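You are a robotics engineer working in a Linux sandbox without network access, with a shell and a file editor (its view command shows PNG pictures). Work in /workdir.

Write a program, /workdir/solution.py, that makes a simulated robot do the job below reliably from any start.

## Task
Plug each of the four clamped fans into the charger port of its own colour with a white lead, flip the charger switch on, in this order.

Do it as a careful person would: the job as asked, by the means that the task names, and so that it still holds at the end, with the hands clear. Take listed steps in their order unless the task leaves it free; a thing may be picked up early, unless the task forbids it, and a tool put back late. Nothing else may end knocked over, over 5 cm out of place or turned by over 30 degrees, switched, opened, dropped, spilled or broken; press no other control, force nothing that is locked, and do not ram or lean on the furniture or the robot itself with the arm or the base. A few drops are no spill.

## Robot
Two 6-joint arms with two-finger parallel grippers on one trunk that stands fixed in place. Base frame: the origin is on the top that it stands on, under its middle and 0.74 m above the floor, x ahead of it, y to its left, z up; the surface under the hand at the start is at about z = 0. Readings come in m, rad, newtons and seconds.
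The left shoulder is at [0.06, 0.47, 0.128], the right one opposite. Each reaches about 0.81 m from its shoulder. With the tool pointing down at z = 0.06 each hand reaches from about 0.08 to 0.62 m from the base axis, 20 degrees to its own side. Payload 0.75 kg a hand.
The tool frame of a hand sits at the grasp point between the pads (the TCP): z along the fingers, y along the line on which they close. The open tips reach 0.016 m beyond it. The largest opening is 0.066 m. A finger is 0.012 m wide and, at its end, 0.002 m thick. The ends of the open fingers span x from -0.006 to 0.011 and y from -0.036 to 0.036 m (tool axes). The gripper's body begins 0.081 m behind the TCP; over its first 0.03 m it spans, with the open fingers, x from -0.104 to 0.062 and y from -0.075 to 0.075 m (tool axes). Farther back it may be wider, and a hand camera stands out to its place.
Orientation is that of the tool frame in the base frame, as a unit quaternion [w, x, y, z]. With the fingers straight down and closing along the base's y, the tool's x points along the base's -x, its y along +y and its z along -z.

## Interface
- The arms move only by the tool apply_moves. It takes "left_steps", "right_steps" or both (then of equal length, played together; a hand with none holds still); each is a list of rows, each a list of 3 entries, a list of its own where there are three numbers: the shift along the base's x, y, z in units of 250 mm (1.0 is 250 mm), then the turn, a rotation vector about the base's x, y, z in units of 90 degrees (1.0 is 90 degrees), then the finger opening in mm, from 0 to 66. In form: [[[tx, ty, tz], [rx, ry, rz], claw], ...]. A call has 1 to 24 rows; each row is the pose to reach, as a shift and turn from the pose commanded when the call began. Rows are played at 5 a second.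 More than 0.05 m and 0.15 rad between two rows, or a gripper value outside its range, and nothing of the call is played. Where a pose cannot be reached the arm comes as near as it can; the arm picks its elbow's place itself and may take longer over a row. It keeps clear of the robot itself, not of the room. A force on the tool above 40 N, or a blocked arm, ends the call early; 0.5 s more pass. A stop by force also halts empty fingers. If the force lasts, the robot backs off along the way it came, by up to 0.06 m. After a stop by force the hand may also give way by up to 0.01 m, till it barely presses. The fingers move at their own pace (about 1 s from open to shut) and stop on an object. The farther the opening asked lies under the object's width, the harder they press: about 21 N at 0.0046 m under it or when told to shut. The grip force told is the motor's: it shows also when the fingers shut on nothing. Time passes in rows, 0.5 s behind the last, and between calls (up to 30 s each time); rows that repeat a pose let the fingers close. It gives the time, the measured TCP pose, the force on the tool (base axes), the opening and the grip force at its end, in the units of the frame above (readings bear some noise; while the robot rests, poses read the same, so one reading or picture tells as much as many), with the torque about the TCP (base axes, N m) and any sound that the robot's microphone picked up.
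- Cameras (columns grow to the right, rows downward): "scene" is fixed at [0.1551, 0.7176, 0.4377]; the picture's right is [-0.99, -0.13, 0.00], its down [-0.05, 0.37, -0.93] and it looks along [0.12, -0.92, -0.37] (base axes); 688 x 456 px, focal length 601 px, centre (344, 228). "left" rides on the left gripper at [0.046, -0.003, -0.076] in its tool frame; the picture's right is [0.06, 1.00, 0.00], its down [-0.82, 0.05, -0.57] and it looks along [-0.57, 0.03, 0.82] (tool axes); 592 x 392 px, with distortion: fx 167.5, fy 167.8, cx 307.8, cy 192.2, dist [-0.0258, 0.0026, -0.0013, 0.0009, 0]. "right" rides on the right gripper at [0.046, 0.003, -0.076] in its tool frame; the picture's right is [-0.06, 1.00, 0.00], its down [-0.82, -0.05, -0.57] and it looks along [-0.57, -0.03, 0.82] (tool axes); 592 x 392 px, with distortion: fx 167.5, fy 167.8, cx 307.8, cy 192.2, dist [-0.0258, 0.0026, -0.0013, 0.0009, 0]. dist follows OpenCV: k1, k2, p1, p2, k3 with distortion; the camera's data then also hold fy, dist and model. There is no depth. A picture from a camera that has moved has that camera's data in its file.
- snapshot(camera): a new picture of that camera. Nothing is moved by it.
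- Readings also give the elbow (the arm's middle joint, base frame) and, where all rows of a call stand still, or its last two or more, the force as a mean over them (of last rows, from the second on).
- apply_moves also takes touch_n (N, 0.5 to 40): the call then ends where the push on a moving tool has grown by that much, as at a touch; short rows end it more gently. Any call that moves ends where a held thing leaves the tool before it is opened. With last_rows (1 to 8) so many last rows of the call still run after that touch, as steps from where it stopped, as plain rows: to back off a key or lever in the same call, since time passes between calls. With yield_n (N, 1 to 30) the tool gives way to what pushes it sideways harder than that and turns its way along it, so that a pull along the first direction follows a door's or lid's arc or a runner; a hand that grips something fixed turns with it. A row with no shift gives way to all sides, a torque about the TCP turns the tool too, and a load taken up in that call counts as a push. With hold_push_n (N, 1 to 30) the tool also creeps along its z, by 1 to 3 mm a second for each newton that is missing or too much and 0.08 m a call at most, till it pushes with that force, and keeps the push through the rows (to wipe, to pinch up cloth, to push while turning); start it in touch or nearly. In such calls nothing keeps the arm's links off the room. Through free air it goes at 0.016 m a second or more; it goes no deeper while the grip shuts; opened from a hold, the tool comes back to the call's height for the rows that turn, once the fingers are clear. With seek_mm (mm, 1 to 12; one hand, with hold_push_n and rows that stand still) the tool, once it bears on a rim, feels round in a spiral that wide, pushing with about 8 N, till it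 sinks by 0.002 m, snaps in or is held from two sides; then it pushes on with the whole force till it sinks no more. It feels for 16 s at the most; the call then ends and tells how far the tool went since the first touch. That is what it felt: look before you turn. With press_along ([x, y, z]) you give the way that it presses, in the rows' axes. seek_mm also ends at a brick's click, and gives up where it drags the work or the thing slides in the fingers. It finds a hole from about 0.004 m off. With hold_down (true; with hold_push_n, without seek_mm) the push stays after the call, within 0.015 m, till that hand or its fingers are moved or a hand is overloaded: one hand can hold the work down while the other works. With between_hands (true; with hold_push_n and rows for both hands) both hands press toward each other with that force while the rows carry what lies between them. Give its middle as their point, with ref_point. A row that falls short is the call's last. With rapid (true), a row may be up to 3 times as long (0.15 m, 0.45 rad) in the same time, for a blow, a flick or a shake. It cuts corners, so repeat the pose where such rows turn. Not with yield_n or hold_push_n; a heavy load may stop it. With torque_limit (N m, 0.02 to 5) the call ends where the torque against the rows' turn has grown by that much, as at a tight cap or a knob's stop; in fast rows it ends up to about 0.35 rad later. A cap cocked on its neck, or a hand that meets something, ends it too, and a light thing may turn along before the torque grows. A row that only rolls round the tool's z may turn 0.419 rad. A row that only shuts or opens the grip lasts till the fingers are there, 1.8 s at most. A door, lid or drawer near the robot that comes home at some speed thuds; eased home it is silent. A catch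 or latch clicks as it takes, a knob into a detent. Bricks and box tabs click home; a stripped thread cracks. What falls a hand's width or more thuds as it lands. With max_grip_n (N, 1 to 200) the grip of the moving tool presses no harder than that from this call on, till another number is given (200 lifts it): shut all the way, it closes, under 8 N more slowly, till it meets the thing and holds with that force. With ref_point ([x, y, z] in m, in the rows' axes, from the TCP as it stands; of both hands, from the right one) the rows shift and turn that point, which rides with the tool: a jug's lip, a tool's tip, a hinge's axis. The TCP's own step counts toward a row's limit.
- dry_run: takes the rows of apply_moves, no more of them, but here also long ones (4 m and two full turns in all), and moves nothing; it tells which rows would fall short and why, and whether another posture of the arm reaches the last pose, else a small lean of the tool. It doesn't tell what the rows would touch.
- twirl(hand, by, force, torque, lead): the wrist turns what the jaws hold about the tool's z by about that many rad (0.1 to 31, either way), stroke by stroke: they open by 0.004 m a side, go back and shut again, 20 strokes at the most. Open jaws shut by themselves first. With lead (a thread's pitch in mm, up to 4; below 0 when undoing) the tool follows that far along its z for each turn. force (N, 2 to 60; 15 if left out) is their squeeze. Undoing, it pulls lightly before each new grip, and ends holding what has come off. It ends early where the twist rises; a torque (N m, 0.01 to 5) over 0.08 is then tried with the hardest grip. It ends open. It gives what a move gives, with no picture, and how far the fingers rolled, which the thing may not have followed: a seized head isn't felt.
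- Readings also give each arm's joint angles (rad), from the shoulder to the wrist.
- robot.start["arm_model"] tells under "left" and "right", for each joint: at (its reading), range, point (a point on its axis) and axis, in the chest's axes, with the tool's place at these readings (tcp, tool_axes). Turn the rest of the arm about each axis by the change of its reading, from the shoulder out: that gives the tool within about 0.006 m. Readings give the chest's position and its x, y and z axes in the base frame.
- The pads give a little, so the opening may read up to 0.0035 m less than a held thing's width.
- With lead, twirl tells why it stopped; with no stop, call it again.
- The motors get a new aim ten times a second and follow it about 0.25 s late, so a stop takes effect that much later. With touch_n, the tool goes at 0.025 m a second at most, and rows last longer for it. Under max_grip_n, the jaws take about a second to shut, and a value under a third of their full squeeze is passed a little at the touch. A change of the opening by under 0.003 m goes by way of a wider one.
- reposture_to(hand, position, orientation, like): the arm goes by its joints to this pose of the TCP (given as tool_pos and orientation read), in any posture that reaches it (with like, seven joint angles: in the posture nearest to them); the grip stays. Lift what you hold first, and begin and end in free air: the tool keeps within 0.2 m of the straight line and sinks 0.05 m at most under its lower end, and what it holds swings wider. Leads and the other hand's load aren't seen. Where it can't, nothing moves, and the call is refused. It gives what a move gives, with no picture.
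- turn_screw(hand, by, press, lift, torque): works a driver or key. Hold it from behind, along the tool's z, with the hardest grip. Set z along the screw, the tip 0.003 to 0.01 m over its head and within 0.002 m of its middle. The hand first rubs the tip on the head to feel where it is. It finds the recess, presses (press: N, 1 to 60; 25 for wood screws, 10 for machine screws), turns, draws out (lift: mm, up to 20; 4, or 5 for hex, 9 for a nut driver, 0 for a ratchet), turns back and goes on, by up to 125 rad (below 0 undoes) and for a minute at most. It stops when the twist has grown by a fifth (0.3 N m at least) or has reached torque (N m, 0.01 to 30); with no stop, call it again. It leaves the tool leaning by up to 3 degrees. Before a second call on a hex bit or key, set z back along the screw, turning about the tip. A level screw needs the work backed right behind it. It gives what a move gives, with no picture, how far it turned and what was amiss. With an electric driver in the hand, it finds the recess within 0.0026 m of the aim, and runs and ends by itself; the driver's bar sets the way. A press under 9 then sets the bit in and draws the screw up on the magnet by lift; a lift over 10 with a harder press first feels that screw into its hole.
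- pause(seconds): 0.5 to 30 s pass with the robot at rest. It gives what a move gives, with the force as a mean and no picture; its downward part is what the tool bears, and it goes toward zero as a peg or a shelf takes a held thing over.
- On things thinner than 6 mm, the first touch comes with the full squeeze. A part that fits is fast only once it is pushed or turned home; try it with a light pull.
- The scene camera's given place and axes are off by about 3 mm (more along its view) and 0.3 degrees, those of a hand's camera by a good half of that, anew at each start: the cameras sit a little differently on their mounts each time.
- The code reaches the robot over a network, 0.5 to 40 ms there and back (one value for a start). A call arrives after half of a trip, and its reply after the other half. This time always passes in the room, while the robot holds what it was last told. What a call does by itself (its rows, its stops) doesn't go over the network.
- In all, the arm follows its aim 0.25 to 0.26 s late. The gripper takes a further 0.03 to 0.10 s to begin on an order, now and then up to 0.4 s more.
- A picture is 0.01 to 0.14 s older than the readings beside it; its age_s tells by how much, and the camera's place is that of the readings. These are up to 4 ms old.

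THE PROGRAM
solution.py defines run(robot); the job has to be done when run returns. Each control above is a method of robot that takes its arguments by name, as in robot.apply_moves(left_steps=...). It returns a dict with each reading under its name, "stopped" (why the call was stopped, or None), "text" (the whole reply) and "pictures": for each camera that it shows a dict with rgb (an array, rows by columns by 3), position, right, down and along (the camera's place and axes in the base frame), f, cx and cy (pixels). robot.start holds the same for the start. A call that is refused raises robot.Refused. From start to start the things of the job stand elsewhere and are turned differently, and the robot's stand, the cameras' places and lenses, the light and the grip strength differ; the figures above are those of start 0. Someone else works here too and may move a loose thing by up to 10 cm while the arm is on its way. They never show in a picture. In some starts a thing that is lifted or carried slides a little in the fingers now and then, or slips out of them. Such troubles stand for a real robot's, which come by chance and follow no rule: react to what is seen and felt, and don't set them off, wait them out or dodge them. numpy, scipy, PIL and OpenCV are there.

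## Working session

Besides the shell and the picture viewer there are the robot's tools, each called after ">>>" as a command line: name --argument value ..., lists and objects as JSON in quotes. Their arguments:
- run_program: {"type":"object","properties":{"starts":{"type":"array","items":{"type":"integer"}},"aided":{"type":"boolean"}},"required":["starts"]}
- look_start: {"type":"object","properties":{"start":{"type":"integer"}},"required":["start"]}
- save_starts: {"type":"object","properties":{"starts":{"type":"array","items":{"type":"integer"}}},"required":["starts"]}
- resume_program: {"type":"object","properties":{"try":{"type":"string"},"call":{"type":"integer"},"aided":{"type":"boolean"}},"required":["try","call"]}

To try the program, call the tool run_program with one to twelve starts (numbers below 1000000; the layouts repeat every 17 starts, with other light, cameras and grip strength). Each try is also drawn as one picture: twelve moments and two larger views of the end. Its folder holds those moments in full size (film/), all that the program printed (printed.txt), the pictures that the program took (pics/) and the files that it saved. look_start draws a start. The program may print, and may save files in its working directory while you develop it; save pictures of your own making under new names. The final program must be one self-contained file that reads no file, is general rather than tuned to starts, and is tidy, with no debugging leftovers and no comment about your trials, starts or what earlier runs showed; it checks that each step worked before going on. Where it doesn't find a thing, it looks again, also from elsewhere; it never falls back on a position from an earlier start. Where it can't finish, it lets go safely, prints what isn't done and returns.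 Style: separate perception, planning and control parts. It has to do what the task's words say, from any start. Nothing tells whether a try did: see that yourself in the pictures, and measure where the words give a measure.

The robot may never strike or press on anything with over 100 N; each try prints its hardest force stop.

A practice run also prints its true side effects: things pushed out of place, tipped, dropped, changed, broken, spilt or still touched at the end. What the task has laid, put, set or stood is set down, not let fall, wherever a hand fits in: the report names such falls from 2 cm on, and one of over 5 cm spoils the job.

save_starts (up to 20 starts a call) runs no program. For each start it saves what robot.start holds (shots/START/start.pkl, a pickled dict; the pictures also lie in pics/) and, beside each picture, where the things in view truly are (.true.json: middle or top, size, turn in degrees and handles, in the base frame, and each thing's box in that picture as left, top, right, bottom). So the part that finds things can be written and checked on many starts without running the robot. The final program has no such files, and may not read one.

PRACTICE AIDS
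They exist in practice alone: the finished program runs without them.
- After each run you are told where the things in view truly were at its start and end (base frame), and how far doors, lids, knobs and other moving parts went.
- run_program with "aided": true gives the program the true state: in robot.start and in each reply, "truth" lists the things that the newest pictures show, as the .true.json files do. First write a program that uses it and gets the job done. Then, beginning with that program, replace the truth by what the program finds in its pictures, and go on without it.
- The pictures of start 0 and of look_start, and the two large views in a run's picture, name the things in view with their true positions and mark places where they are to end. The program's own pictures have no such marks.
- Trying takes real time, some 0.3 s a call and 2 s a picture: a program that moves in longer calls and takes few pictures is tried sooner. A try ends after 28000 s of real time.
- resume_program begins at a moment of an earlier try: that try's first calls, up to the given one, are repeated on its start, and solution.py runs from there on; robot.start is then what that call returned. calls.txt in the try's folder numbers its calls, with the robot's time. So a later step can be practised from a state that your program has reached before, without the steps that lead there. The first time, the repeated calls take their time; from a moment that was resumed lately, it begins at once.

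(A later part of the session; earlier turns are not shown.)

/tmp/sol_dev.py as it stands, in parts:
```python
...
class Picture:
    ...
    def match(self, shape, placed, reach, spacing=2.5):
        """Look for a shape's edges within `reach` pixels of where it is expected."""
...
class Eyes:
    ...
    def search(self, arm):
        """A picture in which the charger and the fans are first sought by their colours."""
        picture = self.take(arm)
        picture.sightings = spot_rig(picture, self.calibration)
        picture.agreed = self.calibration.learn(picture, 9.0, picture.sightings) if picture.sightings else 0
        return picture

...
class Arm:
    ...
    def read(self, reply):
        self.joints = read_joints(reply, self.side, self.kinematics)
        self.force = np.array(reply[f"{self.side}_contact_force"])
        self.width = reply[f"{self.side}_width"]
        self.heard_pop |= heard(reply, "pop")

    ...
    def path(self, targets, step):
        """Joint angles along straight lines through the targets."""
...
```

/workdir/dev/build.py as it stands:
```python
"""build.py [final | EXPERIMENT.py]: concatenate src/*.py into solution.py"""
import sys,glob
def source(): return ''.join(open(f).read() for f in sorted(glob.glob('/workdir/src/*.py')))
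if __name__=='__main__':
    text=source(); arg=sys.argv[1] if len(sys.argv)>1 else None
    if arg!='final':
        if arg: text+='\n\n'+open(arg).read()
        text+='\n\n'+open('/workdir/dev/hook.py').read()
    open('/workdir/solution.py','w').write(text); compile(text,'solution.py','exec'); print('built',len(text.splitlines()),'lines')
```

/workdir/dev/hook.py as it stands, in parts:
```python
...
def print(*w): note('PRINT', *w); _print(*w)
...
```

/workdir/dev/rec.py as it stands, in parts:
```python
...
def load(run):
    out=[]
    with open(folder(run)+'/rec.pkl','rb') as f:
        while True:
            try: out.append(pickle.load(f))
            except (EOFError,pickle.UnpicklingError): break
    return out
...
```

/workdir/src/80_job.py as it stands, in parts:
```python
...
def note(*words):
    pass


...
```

```bash
cd /workdir; cat src/80_job.py; cat dev/hook.py; cat dev/ed.py
```

```text
# ======================================================================================
# Control: the job
# ======================================================================================

def note(*words):
    pass


class Job:
    ROUNDS = 30
    # Where the plug's tip is aimed in one attempt after another: mm from the socket's middle to the
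    # arm's own side and upwards. A soft arm gives way inwards and downwards as it pushes.
    AIMS = ((0.6, 0.3), (0.6, 0.3), (1.6, 1.2), (0.6, 2.3), (0.6, -1.7), (-1.2, 0.3), (2.6, 0.0), (0.6, 3.6), (0.6, -3.2))

    def __init__(self, robot):
        start = robot.start
        chest = pose(nearest_rotation(np.array(start["chest axes"]).T), start["chest position"])
        self.calibration = Calibration({side: Kinematics(start["arm_model"][side], chest) for side in SIDES})
        self.eyes = Eyes(robot, self.calibration)
        self.arms = {side: Arm(robot, side, self.calibration) for side in SIDES}
        self.leads = [Lead({}, {}, {}) for _ in COLOURS]
        self.planner = Planner(self.calibration, self.leads)
        self.resting = set()
        self.switched_on = False

    # ---- moving about

    def travel(self, arm, hand, opening):
        arm.rise()
        for stop in self.planner.free_way(arm.hand, hand):
            arm.travel(stop, opening=opening)
        return arm

    def rest(self, side):
        if side not in self.resting:
            self.travel(self.arms[side], self.planner.rest[side], 66.0)
            self.resting.add(side)

    def go(self, side, hand, opening=66.0):
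        """Bring one hand to a pose in free air, with the other one out of the way."""
        self.rest(SIDES[1 - SIDES.index(side)])
        self.resting.discard(side)
        return self.travel(self.arms[side], hand, opening)

    # ---- looking

    def find_rig(self):
        """Find the charger and the fans, and calibrate each arm on them."""
        calibration, pictures = self.calibration, []
        for side in SIDES[::-1]:
            for hand in self.planner.first_views(side):
                own = [self.eyes.search(self.go(side, hand))]
                if own[0].agreed and "charger" in calibration.confirmed:
                    break
            else:
                raise Trouble(f"the {side} camera doesn't find the charger")
            own += [self.eyes.search(self.go(*view)) for view in self.planner.rig_views((0.2, 0.0), (side,))]
            self.eyes.measure_mount(side, own)
            pictures += own
        for view in self.planner.rig_views((0.28, 0.14, 0.38), SIDES):
            if len(calibration.confirmed) < len(calibration.THINGS):
                pictures.append(self.eyes.search(self.go(*view)))
        missing = [name for name in calibration.THINGS if name not in calibration.confirmed]
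        if missing:
            raise Trouble(f"these were not found: {', '.join(missing)}")
        calibration.anchor()
        for colour in COLOURS:
            calibration.refit(colour, pictures)

    def take_views(self, views):
        active = [side for side in SIDES if side not in self.resting]
        views = sorted(views, key=lambda view: (view[0] not in active, view[0]))
        return [self.eyes.look(self.go(*view)) for view in views]

    def survey(self, aside):
        """Look at the table, from more places while a plug is missing or none is easy to take.

        Give the next step, if there is one, and the table's map.
        """
        places = [lead.places.get(kind) for lead in self.leads for kind in lead.loose()]
        nearby = None if any(place is None for place in places) else places
        pictures, step = [], None
        for around, offset in ((nearby, 0.0), (None, 0.09), (None, -0.09)):
            pictures += self.take_views(self.planner.table_views(around, aside + offset, 0.04 * bool(offset)))
            table = self.eyes.read_table(pictures, self.leads)
            note("survey", [(lead.colour, [k.name for k in lead.seated], {k.name[0]: (p.at[:2].round(3).tolist(), round(np.degrees(heading_of(p.pose))), round(float(p.quality), 2)) for k, p in lead.plugs.items()}) for lead in self.leads])
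            complete = all(len(lead.plugs) == len(lead.loose()) for lead in self.leads)
            step = self.planner.next_step(table)
            if complete and step and (offset or self.planner.is_easy(step, table)):
                break
        return step, table

    def check_seats(self):
        """Look at all of the sockets; a plug that isn't home counts as loose again."""
        pictures = self.take_views(self.planner.rig_views((0.2, 0.0), SIDES))
        for arm in self.arms.values():
            arm.heard_pop = False
        for lead in self.leads:
            for kind, plug in tuple(lead.seated.items()):
                if not self.see_seated(pictures, plug, 3.5 * MM):
                    print(f"The {kind.name} is not in the {lead.colour} socket.")
                    del lead.seated[kind]

    def see_seated(self, pictures, plug, slack):
        """A plug as it shows in its socket, in these pictures or else in closer ones; None if it isn't home."""
        closer = ([self.eyes.look(self.go(*view))] for view in self.planner.close_views(plug.pose))
        return next(filter(None, (self.eyes.seated_plug(each, plug, slack) for each in chain([pictures], closer))), None)

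    def heard_pop(self):
        return any(arm.heard_pop for arm in self.arms.values())

    # ---- handling a plug

    def find_again(self, arm, plug, slack, either_way=False):
        """A new picture of a lying plug, and the plug as it shows there."""
        picture = self.eyes.look(arm)
        fit = fit_lying_plug(picture, plug.kind, plug.pose, slack)
        if either_way:
            turned = fit_lying_plug(picture, plug.kind, plug.pose @ on_table(0, 0, np.pi), slack)
            fit = turned if turned.share > max(fit.share + 0.15, 0.7) else fit
        note(" fit", round(fit.share, 2), (untwist(inverse(plug.pose) @ fit.pose) * 1000).round(1))
        plug = Plug(plug.kind, fit.pose, fit.share)
        if not shows_lying(picture, plug):
            raise Trouble(f"the {plug.kind.name} is no longer where it was seen")
        return picture, plug

    def pick_up(self, plug, grip, goals, table):
        """Take a plug from the table, with a grip that can bring it to the goals."""
        kind = plug.kind
        hover = shift(z=HOVER) @ level(plug.pose, kind) @ hold_of(kind, grip)
        arm = self.go(grip.side, self.planner.clear_above(hover, 66.0))
        picture, plug = self.find_again(arm, plug, 5 * MM, either_way=kind is not CABLE)
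        grips = self.planner.grips(plug, [*table.pictures, picture], goals, (grip.side,))
        if not grips:
            raise Trouble(f"the {kind.name} can't be taken where it lies now")
        grip = grips[0][1]
        note(" grip", round(grips[0][0], 2), grip)
        hand = level(plug.pose, kind) @ hold_of(kind, grip)
        arm.set_fingers(2 * (kind.half_width + grip.room))
        arm.move(shift(z=0.9 * HOVER) @ hand, shift(z=18 * MM) @ hand, step=0.012)
        _, plug = self.find_again(arm, plug, 3 * MM)
        self.lower(arm, level(plug.pose, kind) @ hold_of(kind, grip), 0.8 if kind is CABLE else 1.3)
        arm.set_fingers(0.0)
        note(" shut", arm.width, arm.force)
        held = between_fingers(inverse(arm.hand) @ plug.pose)
        hold = Hold(arm, kind, held, held, level(plug.pose, kind))
        if not hold.firm():
            raise Trouble(f"the fingers shut to {arm.width / MM:.1f} mm, which is not the {kind.name} alone")
        if kind is not CABLE:
            hold.pose = self.eyes.held_plug(arm, kind, hold.pose)
        return hold

    @staticmethod
    def lower(arm, hand, within):
        """Bring the open fingers down beside a plug, to within so many mm of their height."""
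        arm.settle(shift(z=10.5 * MM) @ hand, FINGER_END, 1.5, 3.0)
        arm.nudge(shift(z=4.5 * MM) @ hand, FINGER_END)
        arm.settle(hand, FINGER_END, 1.6, within)
        note(" down", (arm.miss(hand, FINGER_END) * 1000).round(1), arm.force)
        if arm.miss(hand, FINGER_END)[2] < -3.5 * MM:
            raise Trouble("the fingers don't come down to the table")

    def carry_to(self, hold, goal):
        stops = self.planner.way(hold.plug, goal, hold.kind)
        reply = hold.arm.move(*map(hold.hand_for, stops), step=0.018)
        note(" carried", hold.arm.width, hold.arm.force, reply["stopped"])
        if reply["stopped"] or not hold.firm():
            raise Trouble(f"carrying the {hold.kind.name} ended early: {reply['stopped'] or 'it left the fingers'}")

    def lay_down(self, hold, place):
        hold.pose = hold.first_pose
        self.carry_to(hold, shift(z=0.014) @ place)
        hold.arm.nudge(hold.hand_for(shift(z=6 * MM) @ place), FINGER_END)
        hold.arm.settle(hold.hand_for(shift(z=1 * MM) @ place), FINGER_END, 3.0, 1.5)
        hold.arm.let_go()

    def plug_in(self, hold, colour):
        """Bring the held plug to its socket and push it till it snaps home."""
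        arm, kind = hold.arm, hold.kind

        def tip_at(depth, off):
            """The plug's pose with its tip so deep in the socket and so far off its middle (mm)."""
            return self.calibration.socket(colour, kind) @ shift(*np.array([depth, *off]) * MM - plug_tip(kind))

        self.carry_to(hold, tip_at(-30, (0, 0)))
        for off in np.multiply(self.AIMS, (OUTWARD[arm.side], 1)):
            arm.move(hold.hand_for(tip_at(-18, off)), step=0.006)
            hold.pose = self.eyes.held_plug(arm, kind, hold.pose)
            for depth in (-11, -6):
                arm.nudge(hold.hand_for(tip_at(depth, off)), hold.tip)
            hold.pose = self.eyes.held_plug(arm, kind, hold.pose)
            arm.nudge(hold.hand_for(tip_at(-3.5, off)), hold.tip)
            arm.settle(hold.hand_for(tip_at(-1.5, off)), hold.tip, 0.9, 0.9)
            note(" aim", *off, (carry(inverse(self.calibration.socket(colour, kind)) @ arm.hand, hold.tip) / MM).round(1))
            if self.push(hold, self.calibration.socket(colour, kind)):
                arm.let_go()
                return
            if not hold.firm():
                raise Trouble(f"the {kind.name} left the fingers at its socket")
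        raise Trouble(f"the {kind.name} doesn't go into the {colour} socket")

    def push(self, hold, socket):
        """Push the held plug on, step by step, till it snaps home; else draw it back."""
        arm, way = hold.arm, socket[:3, 0]

        def depth():
            return carry(inverse(socket) @ arm.hand, hold.tip)[0] / MM

        hand, first_depth, first_force = arm.hand, depth(), arm.force @ way
        for travel in np.arange(4.0, 32.0, 3.0):
            reply = arm.move(shift(*travel * MM * way) @ hand, step=0.0016, learn=False)
            force, lag = first_force - arm.force @ way, travel - (depth() - first_depth)
            note("  push", travel, round(depth(), 1), round(force, 1), heard(reply, "snap"))
            if heard(reply, "snap"):
                if force < 18 and not reply["stopped"]:
                    arm.move(shift(*(travel + 3) * MM * way) @ hand, step=0.0016, learn=False)
                    note("  push", travel, round(depth(), 1), round(first_force - arm.force @ way, 1), False)
                return True
            if reply["stopped"] or lag > 7.0 and force > (26 if depth() > 3.2 else 14):
                break
        arm.move(shift(*-(depth() + 26) * MM * way) @ arm.hand, step=0.004)
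        return False

    def do(self, step, table):
        """Take a plug to its socket or its place; on trouble it is put back on the table."""
        lead, kind = step.lead, step.kind
        goals = self.planner.way_in(step.colour, kind) if step.place is None else self.planner.way_down(step.place)
        lead.shifts += step.place is not None
        hold = self.pick_up(step.taken, step.grip, goals, table)
        try:
            if step.place is None:
                self.plug_in(hold, step.colour)
            else:
                self.lay_down(hold, step.place)
        except Trouble:
            lead.places[kind] = hold.plug[:3, 3]
            if hold.firm() and hold.kind is not CABLE:
                self.put_back(lead, hold, table)
            raise
        if step.place is None:
            self.confirm(step, hold.arm)
        lead.places.update({end: placed[:3, 3] for end, placed in step.ends.items()})

    def put_back(self, lead, hold, table):
        place = self.planner.put_back(lead, hold.kind, table, hold.arm.side, hold.first_pose)
        place = hold.origin if place is None else place
        lead.places[hold.kind] = place[:3, 3]
        self.lay_down(hold, place)

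    def confirm(self, step, arm):
        """Count a plug that has snapped home as seated if it shows so once the hand has let it go."""
        lead, kind, colour = step.lead, step.kind, step.colour
        expected = Plug(kind, self.calibration.seat(colour, kind))
        lead.places[kind] = expected.at
        plug = self.see_seated([self.eyes.look(arm)], expected, (3.5 if self.heard_pop() else 6.0) * MM)
        if plug is None:
            raise Trouble(f"the {kind.name} has not stayed in the {colour} socket")
        lead.colour, lead.seated[kind] = colour, plug
        for each in self.leads:
            each.shifts = 0

    def connect_fans(self):
        lost = 0
        for _ in range(self.ROUNDS):
            if self.heard_pop() or lost or not any(lead.loose() for lead in self.leads):
                self.check_seats()
            if not any(lead.loose() for lead in self.leads):
                return
            step, table = self.survey(0.04 * lost)
            lost = 0 if step else lost + 1
            if lost > 2:
                raise Trouble("no plug lies where it can be taken")
            if step and not self.heard_pop():
                self.attempt(step, table)
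        raise Trouble("too many attempts have failed")

    def attempt(self, step, table):
        """Do a step; if it fails, the hand goes straight up so that no cable stays on the fingers."""
        note("STEP", step.colour, step.kind.name, step.taken.kind.name, step.taken.at.round(3), step.grip, None if step.place is None else step.place[:3, 3].round(3), {k.name[0]: e[:2, 3].round(3) for k, e in step.ends.items()})
        try:
            self.do(step, table)
        except Trouble as trouble:
            print(f"Trying again: {trouble}")
            step.lead.failures += 1
            self.arms[step.grip.side].let_go(0.08)

    # ---- the switch

    def see_switch(self, near):
        """The rocker's place and whether it is on, from the first view near a place that shows it."""
        for view in self.planner.close_views(near):
            seen = read_switch(self.eyes.look(self.go(*view)), self.calibration.thing("charger"))
            if seen:
                return seen
        return None

    def press_switch(self, rocker):
        """Press the rocker's far end with the shut fingertips till it clicks."""
        corner = np.array(FINGER_TIP_REAR) * MM
        side, hand = self.planner.pressing(rocker @ shift(0.6 * ROCKER_HALF[0] * MM, 0, ROCKER_HEIGHT * MM), corner)
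        arm = self.go(side, shift(z=0.03) @ hand, opening=0.0)
        self.eyes.look(arm)
        arm.nudge(shift(z=0.013) @ hand, corner)
        arm.settle(shift(z=0.007) @ hand, corner, 1.5, 1.5)
        start, first_force = arm.hand, arm.force[2]
        for travel in np.arange(3.0, 22.0, 2.0):
            reply = arm.move(shift(z=-travel * MM) @ start, step=0.0016, learn=False)
            note("  press", travel, (arm.miss(hand, corner) * -1000).round(1), arm.force, "click" in reply["text"])
            if heard(reply, "click") or reply["stopped"] or arm.force[2] - first_force > 18:
                break
        arm.move(shift(z=0.035) @ arm.hand, step=0.008)

    def switch_on(self):
        charger = self.calibration.thing("charger")
        halves = (charger @ shift(0.05, y, CHARGER_HEIGHT * MM) for y in (-0.045, 0.045))
        seen = next(filter(None, map(self.see_switch, halves)), None)
        for _ in range(3):
            if seen is None:
                raise Trouble("the charger's switch doesn't show")
            self.press_switch(seen[0])
            seen = self.see_switch(seen[0] @ shift(z=ROCKER_HEIGHT * MM))
            if seen and seen[1]:
                self.switched_on = True
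                return
        raise Trouble("the switch doesn't stay on")

    # ---- the end

    def recheck(self):
        """Look at the sockets again if a plug was heard to pop out after the last look."""
        if self.heard_pop():
            self.check_seats()

    def clear_hands(self):
        for side in SIDES:
            if self.arms[side].opening == 0:
                self.arms[side].let_go()
            self.rest(side)

    def left_undone(self):
        connected = {lead.colour for lead in self.leads if not lead.loose()}
        undone = [f"the {colour} fan is not connected" for colour in COLOURS if colour not in connected]
        return undone + ([] if self.switched_on else ["the charger is not switched on"])


def run(robot):
    job = Job(robot)
    for stage in ((job.find_rig, job.connect_fans, job.switch_on, job.recheck), (job.clear_hands,)):
        try:
            for step in stage:
                step()
        except Exception as trouble:
            note(__import__("traceback").format_exc())
            print(f"Stopped: {trouble}")
    undone = job.left_undone()
    print(f"Not done: {'; '.join(undone)}." if undone else "All four fans are connected and the charger is on.")
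# ---- development hook: records every call
import pickle as _pickle, traceback as _tb, time as _time
np.set_printoptions(suppress=True, linewidth=200)
class _Recorder:
    def __init__(s, robot):
        s._r = robot; s.start = robot.start; s.Refused = robot.Refused; s.calls = []; s.last = robot.start
        s._f = open('rec.pkl', 'wb'); s._dump('start', {}, robot.start); s.n = 0
    def _dump(s, name, kw, reply):
        r = dict(reply)
        if r.get('pictures'):
            r['pictures'] = {k: dict(v, rgb=cv2.imencode('.png', v['rgb'], [cv2.IMWRITE_PNG_COMPRESSION, 1])[1]) for k, v in r['pictures'].items()}
        _pickle.dump((name, kw, r), s._f); s._f.flush()
    def __getattr__(s, name):
        f = getattr(s._r, name)
        def call(**kw):
            s.n += 1
            try: reply = f(**kw)
            except s.Refused as e:
                s._dump(name, kw, {'refused': str(e)}); raise
            s._dump(name, kw, reply); s.last = reply
            return reply
        return call
_log = open('log.txt', 'w', buffering=1); _rec = [None]
def note(*w): _print(_rec[0].n if _rec[0] else '', *w, file=_log)
_print = print
def print(*w): note('PRINT', *w); _print(*w)
_inner = run
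def run(robot):
    t = _time.time(); r = _rec[0] = _Recorder(robot)
    try: _inner(r)
    except Exception: print(_tb.format_exc()[-1500:])
    print('calls', r.n, 'real s', round(_time.time() - t), 'cpu', round(_time.process_time()))
def edit(name,*pairs):
    p=f'/workdir/src/{name}.py'; s=open(p).read()
    for a,b in pairs:
        if isinstance(a,tuple):
            i=s.index(a[0]); j=s.index(a[1],i) if a[1] else len(s); s=s[:i]+b+s[j:]
        else:
            assert s.count(a)==1,(name,a,s.count(a)); s=s.replace(a,b)
    open(p,'w').write(s)
```

```bash
cd /workdir; export OMP_NUM_THREADS=1 OPENBLAS_NUM_THREADS=1; cat > dev/t_low.py <<'EOF'
"""forces during the calls that lead to ' down' notes"""
import sys,glob,re,numpy as np
sys.path.insert(0,'/workdir/dev')
import rec
rows=[]
for d in sorted(glob.glob('/workdir/runs/0[12][0789]_start*')):
    if not re.search(r'/0(17|19|20)_',d): continue
    R=rec.load(d); L=open(d+'/log.txt').read().splitlines()
    prev=None
    for l in L:
        m=re.match(r'(\d+)\s+(\w+)',l)
        if not m: continue
        n,w=int(m[1]),m[2]
        if w=='fit': prev=n
        if w=='down':
            seq=[]
            for k in range(prev+1,n+1):
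                nm,kw,r=R[k]
                side='left' if 'left_steps' in kw else 'right'
                seq.append((r[f'{side}_tool_pos'][2],r[f'{side}_contact_force'][2]))
            k=prev
            while R[k][0]!='apply_moves': k-=1
            f0=R[k][2][f'{side}_contact_force'][2]
            rows.append((d[-12:],n,f0,seq,l))
import pickle; pickle.dump(rows,open('/tmp/low.pkl','wb'))
mx=np.array([max(f for z,f in s) for _,_,f0,s,_ in rows]); f0=np.array([r[2] for r in rows])
print(len(rows),'max fz pct',np.percentile(mx,[5,25,50,75,90,95,99,100]).round(1),'f0',np.percentile(f0,[0,5,50,95,100]).round(1),'rise',np.percentile(mx-f0,[5,50,90,95,99,100]).round(1))
for r,m in sorted(zip(rows,mx-f0),key=lambda x:-x[1])[:16]:
    print(r[0],r[1],r[2],[(round(z*1000,1),f) for z,f in r[3]],r[4][-50:])
EOF
python3 dev/t_low.py
```

```text
247 max fz pct [ 2.7  3.2  3.6  4.2  6.1  8.3 16.  37.7] f0 [1.7 2.3 3.2 4.1 4.8] rise [-0.7  0.4  2.9  5.5 12.5 33.7]
019_start105 430 4.0 [(31.4, 2.9), (26.4, 6.5), (25.4, 19.1), (25.2, 29.7), (25.0, 36.6), (24.9, 37.7)] 430  down [-2.4 -2.5 -4.6] [-5.4 -1.5 37.7]
/017_start43 499 3.6 [(28.4, 3.5), (23.5, 6.6), (23.0, 15.8), (22.9, 21.5), (22.9, 24.7), (22.8, 28.6)] 499  down [-3.  -1.6 -5.2] [-5.5 -7.3 28.6]
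/017_start49 306 3.1 [(29.0, 1.3), (28.0, -2.7), (21.6, 2.5), (20.4, 6.2), (20.0, 8.7), (19.5, 17.7), (19.5, 8.2)] 306  down [-0.4 -0.  -1.4] [-2.4 -8.4  8.2]
020_start111 50 4.0 [(25.0, 2.3), (22.4, 1.1), (17.5, 3.8), (17.0, 14.0)] 50  down [-0.7 -0.7 -0.4] [-1.3 -2.4 14. ]
/017_start43 534 3.5 [(27.7, 1.9), (27.8, 1.3), (23.6, 3.6), (20.1, 8.2), (19.9, 7.8), (19.3, 12.3)] 534  down [-0.1 -0.7 -1.3] [-10.6  -8.9  12.3]
020_start111 453 3.8 [(26.8, 2.9), (21.1, 3.9), (17.2, 11.1)] 453  down [-0.4 -0.3 -0.8] [-1.6  0.4 11.1]
019_start107 177 4.2 [(25.4, 1.5), (19.7, 3.5), (16.3, 11.3)] 177  down [ 0.8 -0.5 -0.5] [ 0.   0.4 11.3]
019_start105 135 3.8 [(28.6, 2.7), (23.4, 3.5), (20.0, 3.2), (19.2, 10.1)] 135  down [ 0.3  0.4 -0.2] [-0.7 -1.  10.1]
/017_start29 49 4.1 [(31.2, 1.9), (24.7, 3.8), (19.1, 10.2)] 49  down [ 0.   0.1 -0.2] [ 0.1  1.1 10.2]
020_start111 477 3.5 [(27.3, 3.5), (22.5, 4.1), (17.6, 9.6)] 477  down [0.3 0.5 0.3] [-0.9  2.6  9.6]
/017_start29 257 2.4 [(28.0, 1.9), (23.9, 0.6), (23.2, -0.9), (18.5, 8.3), (19.3, -2.3)] 257  down [-0.4  1.7  0.6] [ 4.1  8.  -2.3]
020_start111 122 3.0 [(27.9, 0.4), (22.1, 3.2), (16.6, 8.6)] 122  down [ 0.6 -0.2  0.5] [0.4 1.7 8.6]
/017_start38 379 2.7 [(27.3, 2.6), (20.2, 2.7), (17.9, 0.9), (16.0, 8.2)] 379  down [-0.3  0.4  0.5] [ 1.3 -5.9  8.2]
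019_start106 412 3.4 [(26.4, 2.3), (29.1, -1.6), (27.1, 2.9), (21.9, 2.7), (16.4, 8.8)] 412  down [0.7 0.9 0.6] [ 0.3 -2.6  8.8]
020_start115 123 3.1 [(28.4, 3.6), (22.7, 3.2), (17.1, 7.5)] 123  down [ 0.2 -0.2  1.1] [-0.9 -0.2  7.5]
/017_start53 226 2.7 [(25.5, 2.1), (26.9, -2.5), (24.6, 2.4), (19.9, 3.1), (17.9, 7.1)] 226  down [-0.7 -0.   0.1] [0.9 0.3 7.1]
```

```bash
cd /workdir; export OMP_NUM_THREADS=1 OPENBLAS_NUM_THREADS=1
diff -r src bak/src_019 && echo same
python3 - <<'EOF'
import glob,re
for p in sorted(glob.glob('/workdir/src/*.py')):
    s=open(p).read()
    s=s.replace('def note(*words):\n    pass\n\n\n','')
    s=''.join(l for l in s.splitlines(True) if not l.lstrip().startswith('note('))
    open(p,'w').write(s)
EOF
awk 'length>120{print FILENAME":"FNR": "length": "$0}' src/*.py; python3 -m pyflakes --version; python3 -m pycodestyle --version; python3 -m flake8 --version; python3 -m pylint --version
```

```text
same
src/30_map.py:57: 121:         starts = (placed @ shift(x * MM, y * MM) for x, y in ((0, 0), (-3, 0), (3, 0), (-6, 0), (6, 0), (0, -3), (0, 3)))
src/40_table.py:228: 121:         least = np.minimum(least, np.where(shown, picture.sample(picture.pale, flat[None], cv2.INTER_LINEAR)[0], np.inf))
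src/60_eyes.py:69: 126:             starts = (twist((along * MM, 0, 0, 0, pitch, 0)) for along, pitch in product((-8, -4, 0, 4, 8), (-0.25, 0, 0.25)))
src/65_plan.py:29: 123:     return shift(grip.along * MM - carry(leaned, FINGER_END)[0], 0, (grip.clear - kind.half_height) * MM - lowest) @ leaned
src/65_plan.py:59: 123:         self.rest_joints = {side: calibration.kinematics[side].solve(self.rest[side], calibration.kinematics[side].zero)[0]
src/65_plan.py:193: 123:         stops = [shift(z=0.004) @ start, shift(back, 0, 0.008) @ start, shift(back, 0, CARRY_HEIGHT - start[2, 3]) @ start]
src/65_plan.py:235: 124:         for x, y, heading in product(np.arange(-0.24, -0.06, 0.02), np.arange(-0.34, 0.31, 0.02), np.radians([-30, 0, 30])):
src/65_plan.py:323: 129:         pulls = ((self.pull_cost(*pull, lead, colour, crowding, loops), *pull) for pull in self.pulls(lead, kinds, cable, table))
src/65_plan.py:345: 125:         free = sorted(set(COLOURS) - set(given.values()), key=lambda colour: (across @ self.calibration.thing(colour))[1, 3])
src/65_plan.py:354: 122:         covers = {(first, lead): max((self.cover(colours[first], plug.pose) for plug in lead.plugs.values()), default=0.0)
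src/65_plan.py:360: 121:             cost += sum(3.0 * max(covers[earlier, lead] for earlier in order[:k]) for k, lead in enumerate(order[1:], 1))
src/65_plan.py:382: 124:         return (grips[0][0], Step(lead, kind, colour, lead.plugs[kind], grips[0][1], None, {})) if grips else (np.inf, None)
src/80_job.py:11: 122:     AIMS = ((0.6, 0.3), (0.6, 0.3), (1.6, 1.2), (0.6, 2.3), (0.6, -1.7), (-1.2, 0.3), (2.6, 0.0), (0.6, 3.6), (0.6, -3.2))
src/80_job.py:104: 121:         return next(filter(None, (self.eyes.seated_plug(each, plug, slack) for each in chain([pictures], closer))), None)
python3.13: No module named pyflakes
python3.13: No module named pycodestyle
python3.13: No module named flake8
python3.13: No module named pylint
```

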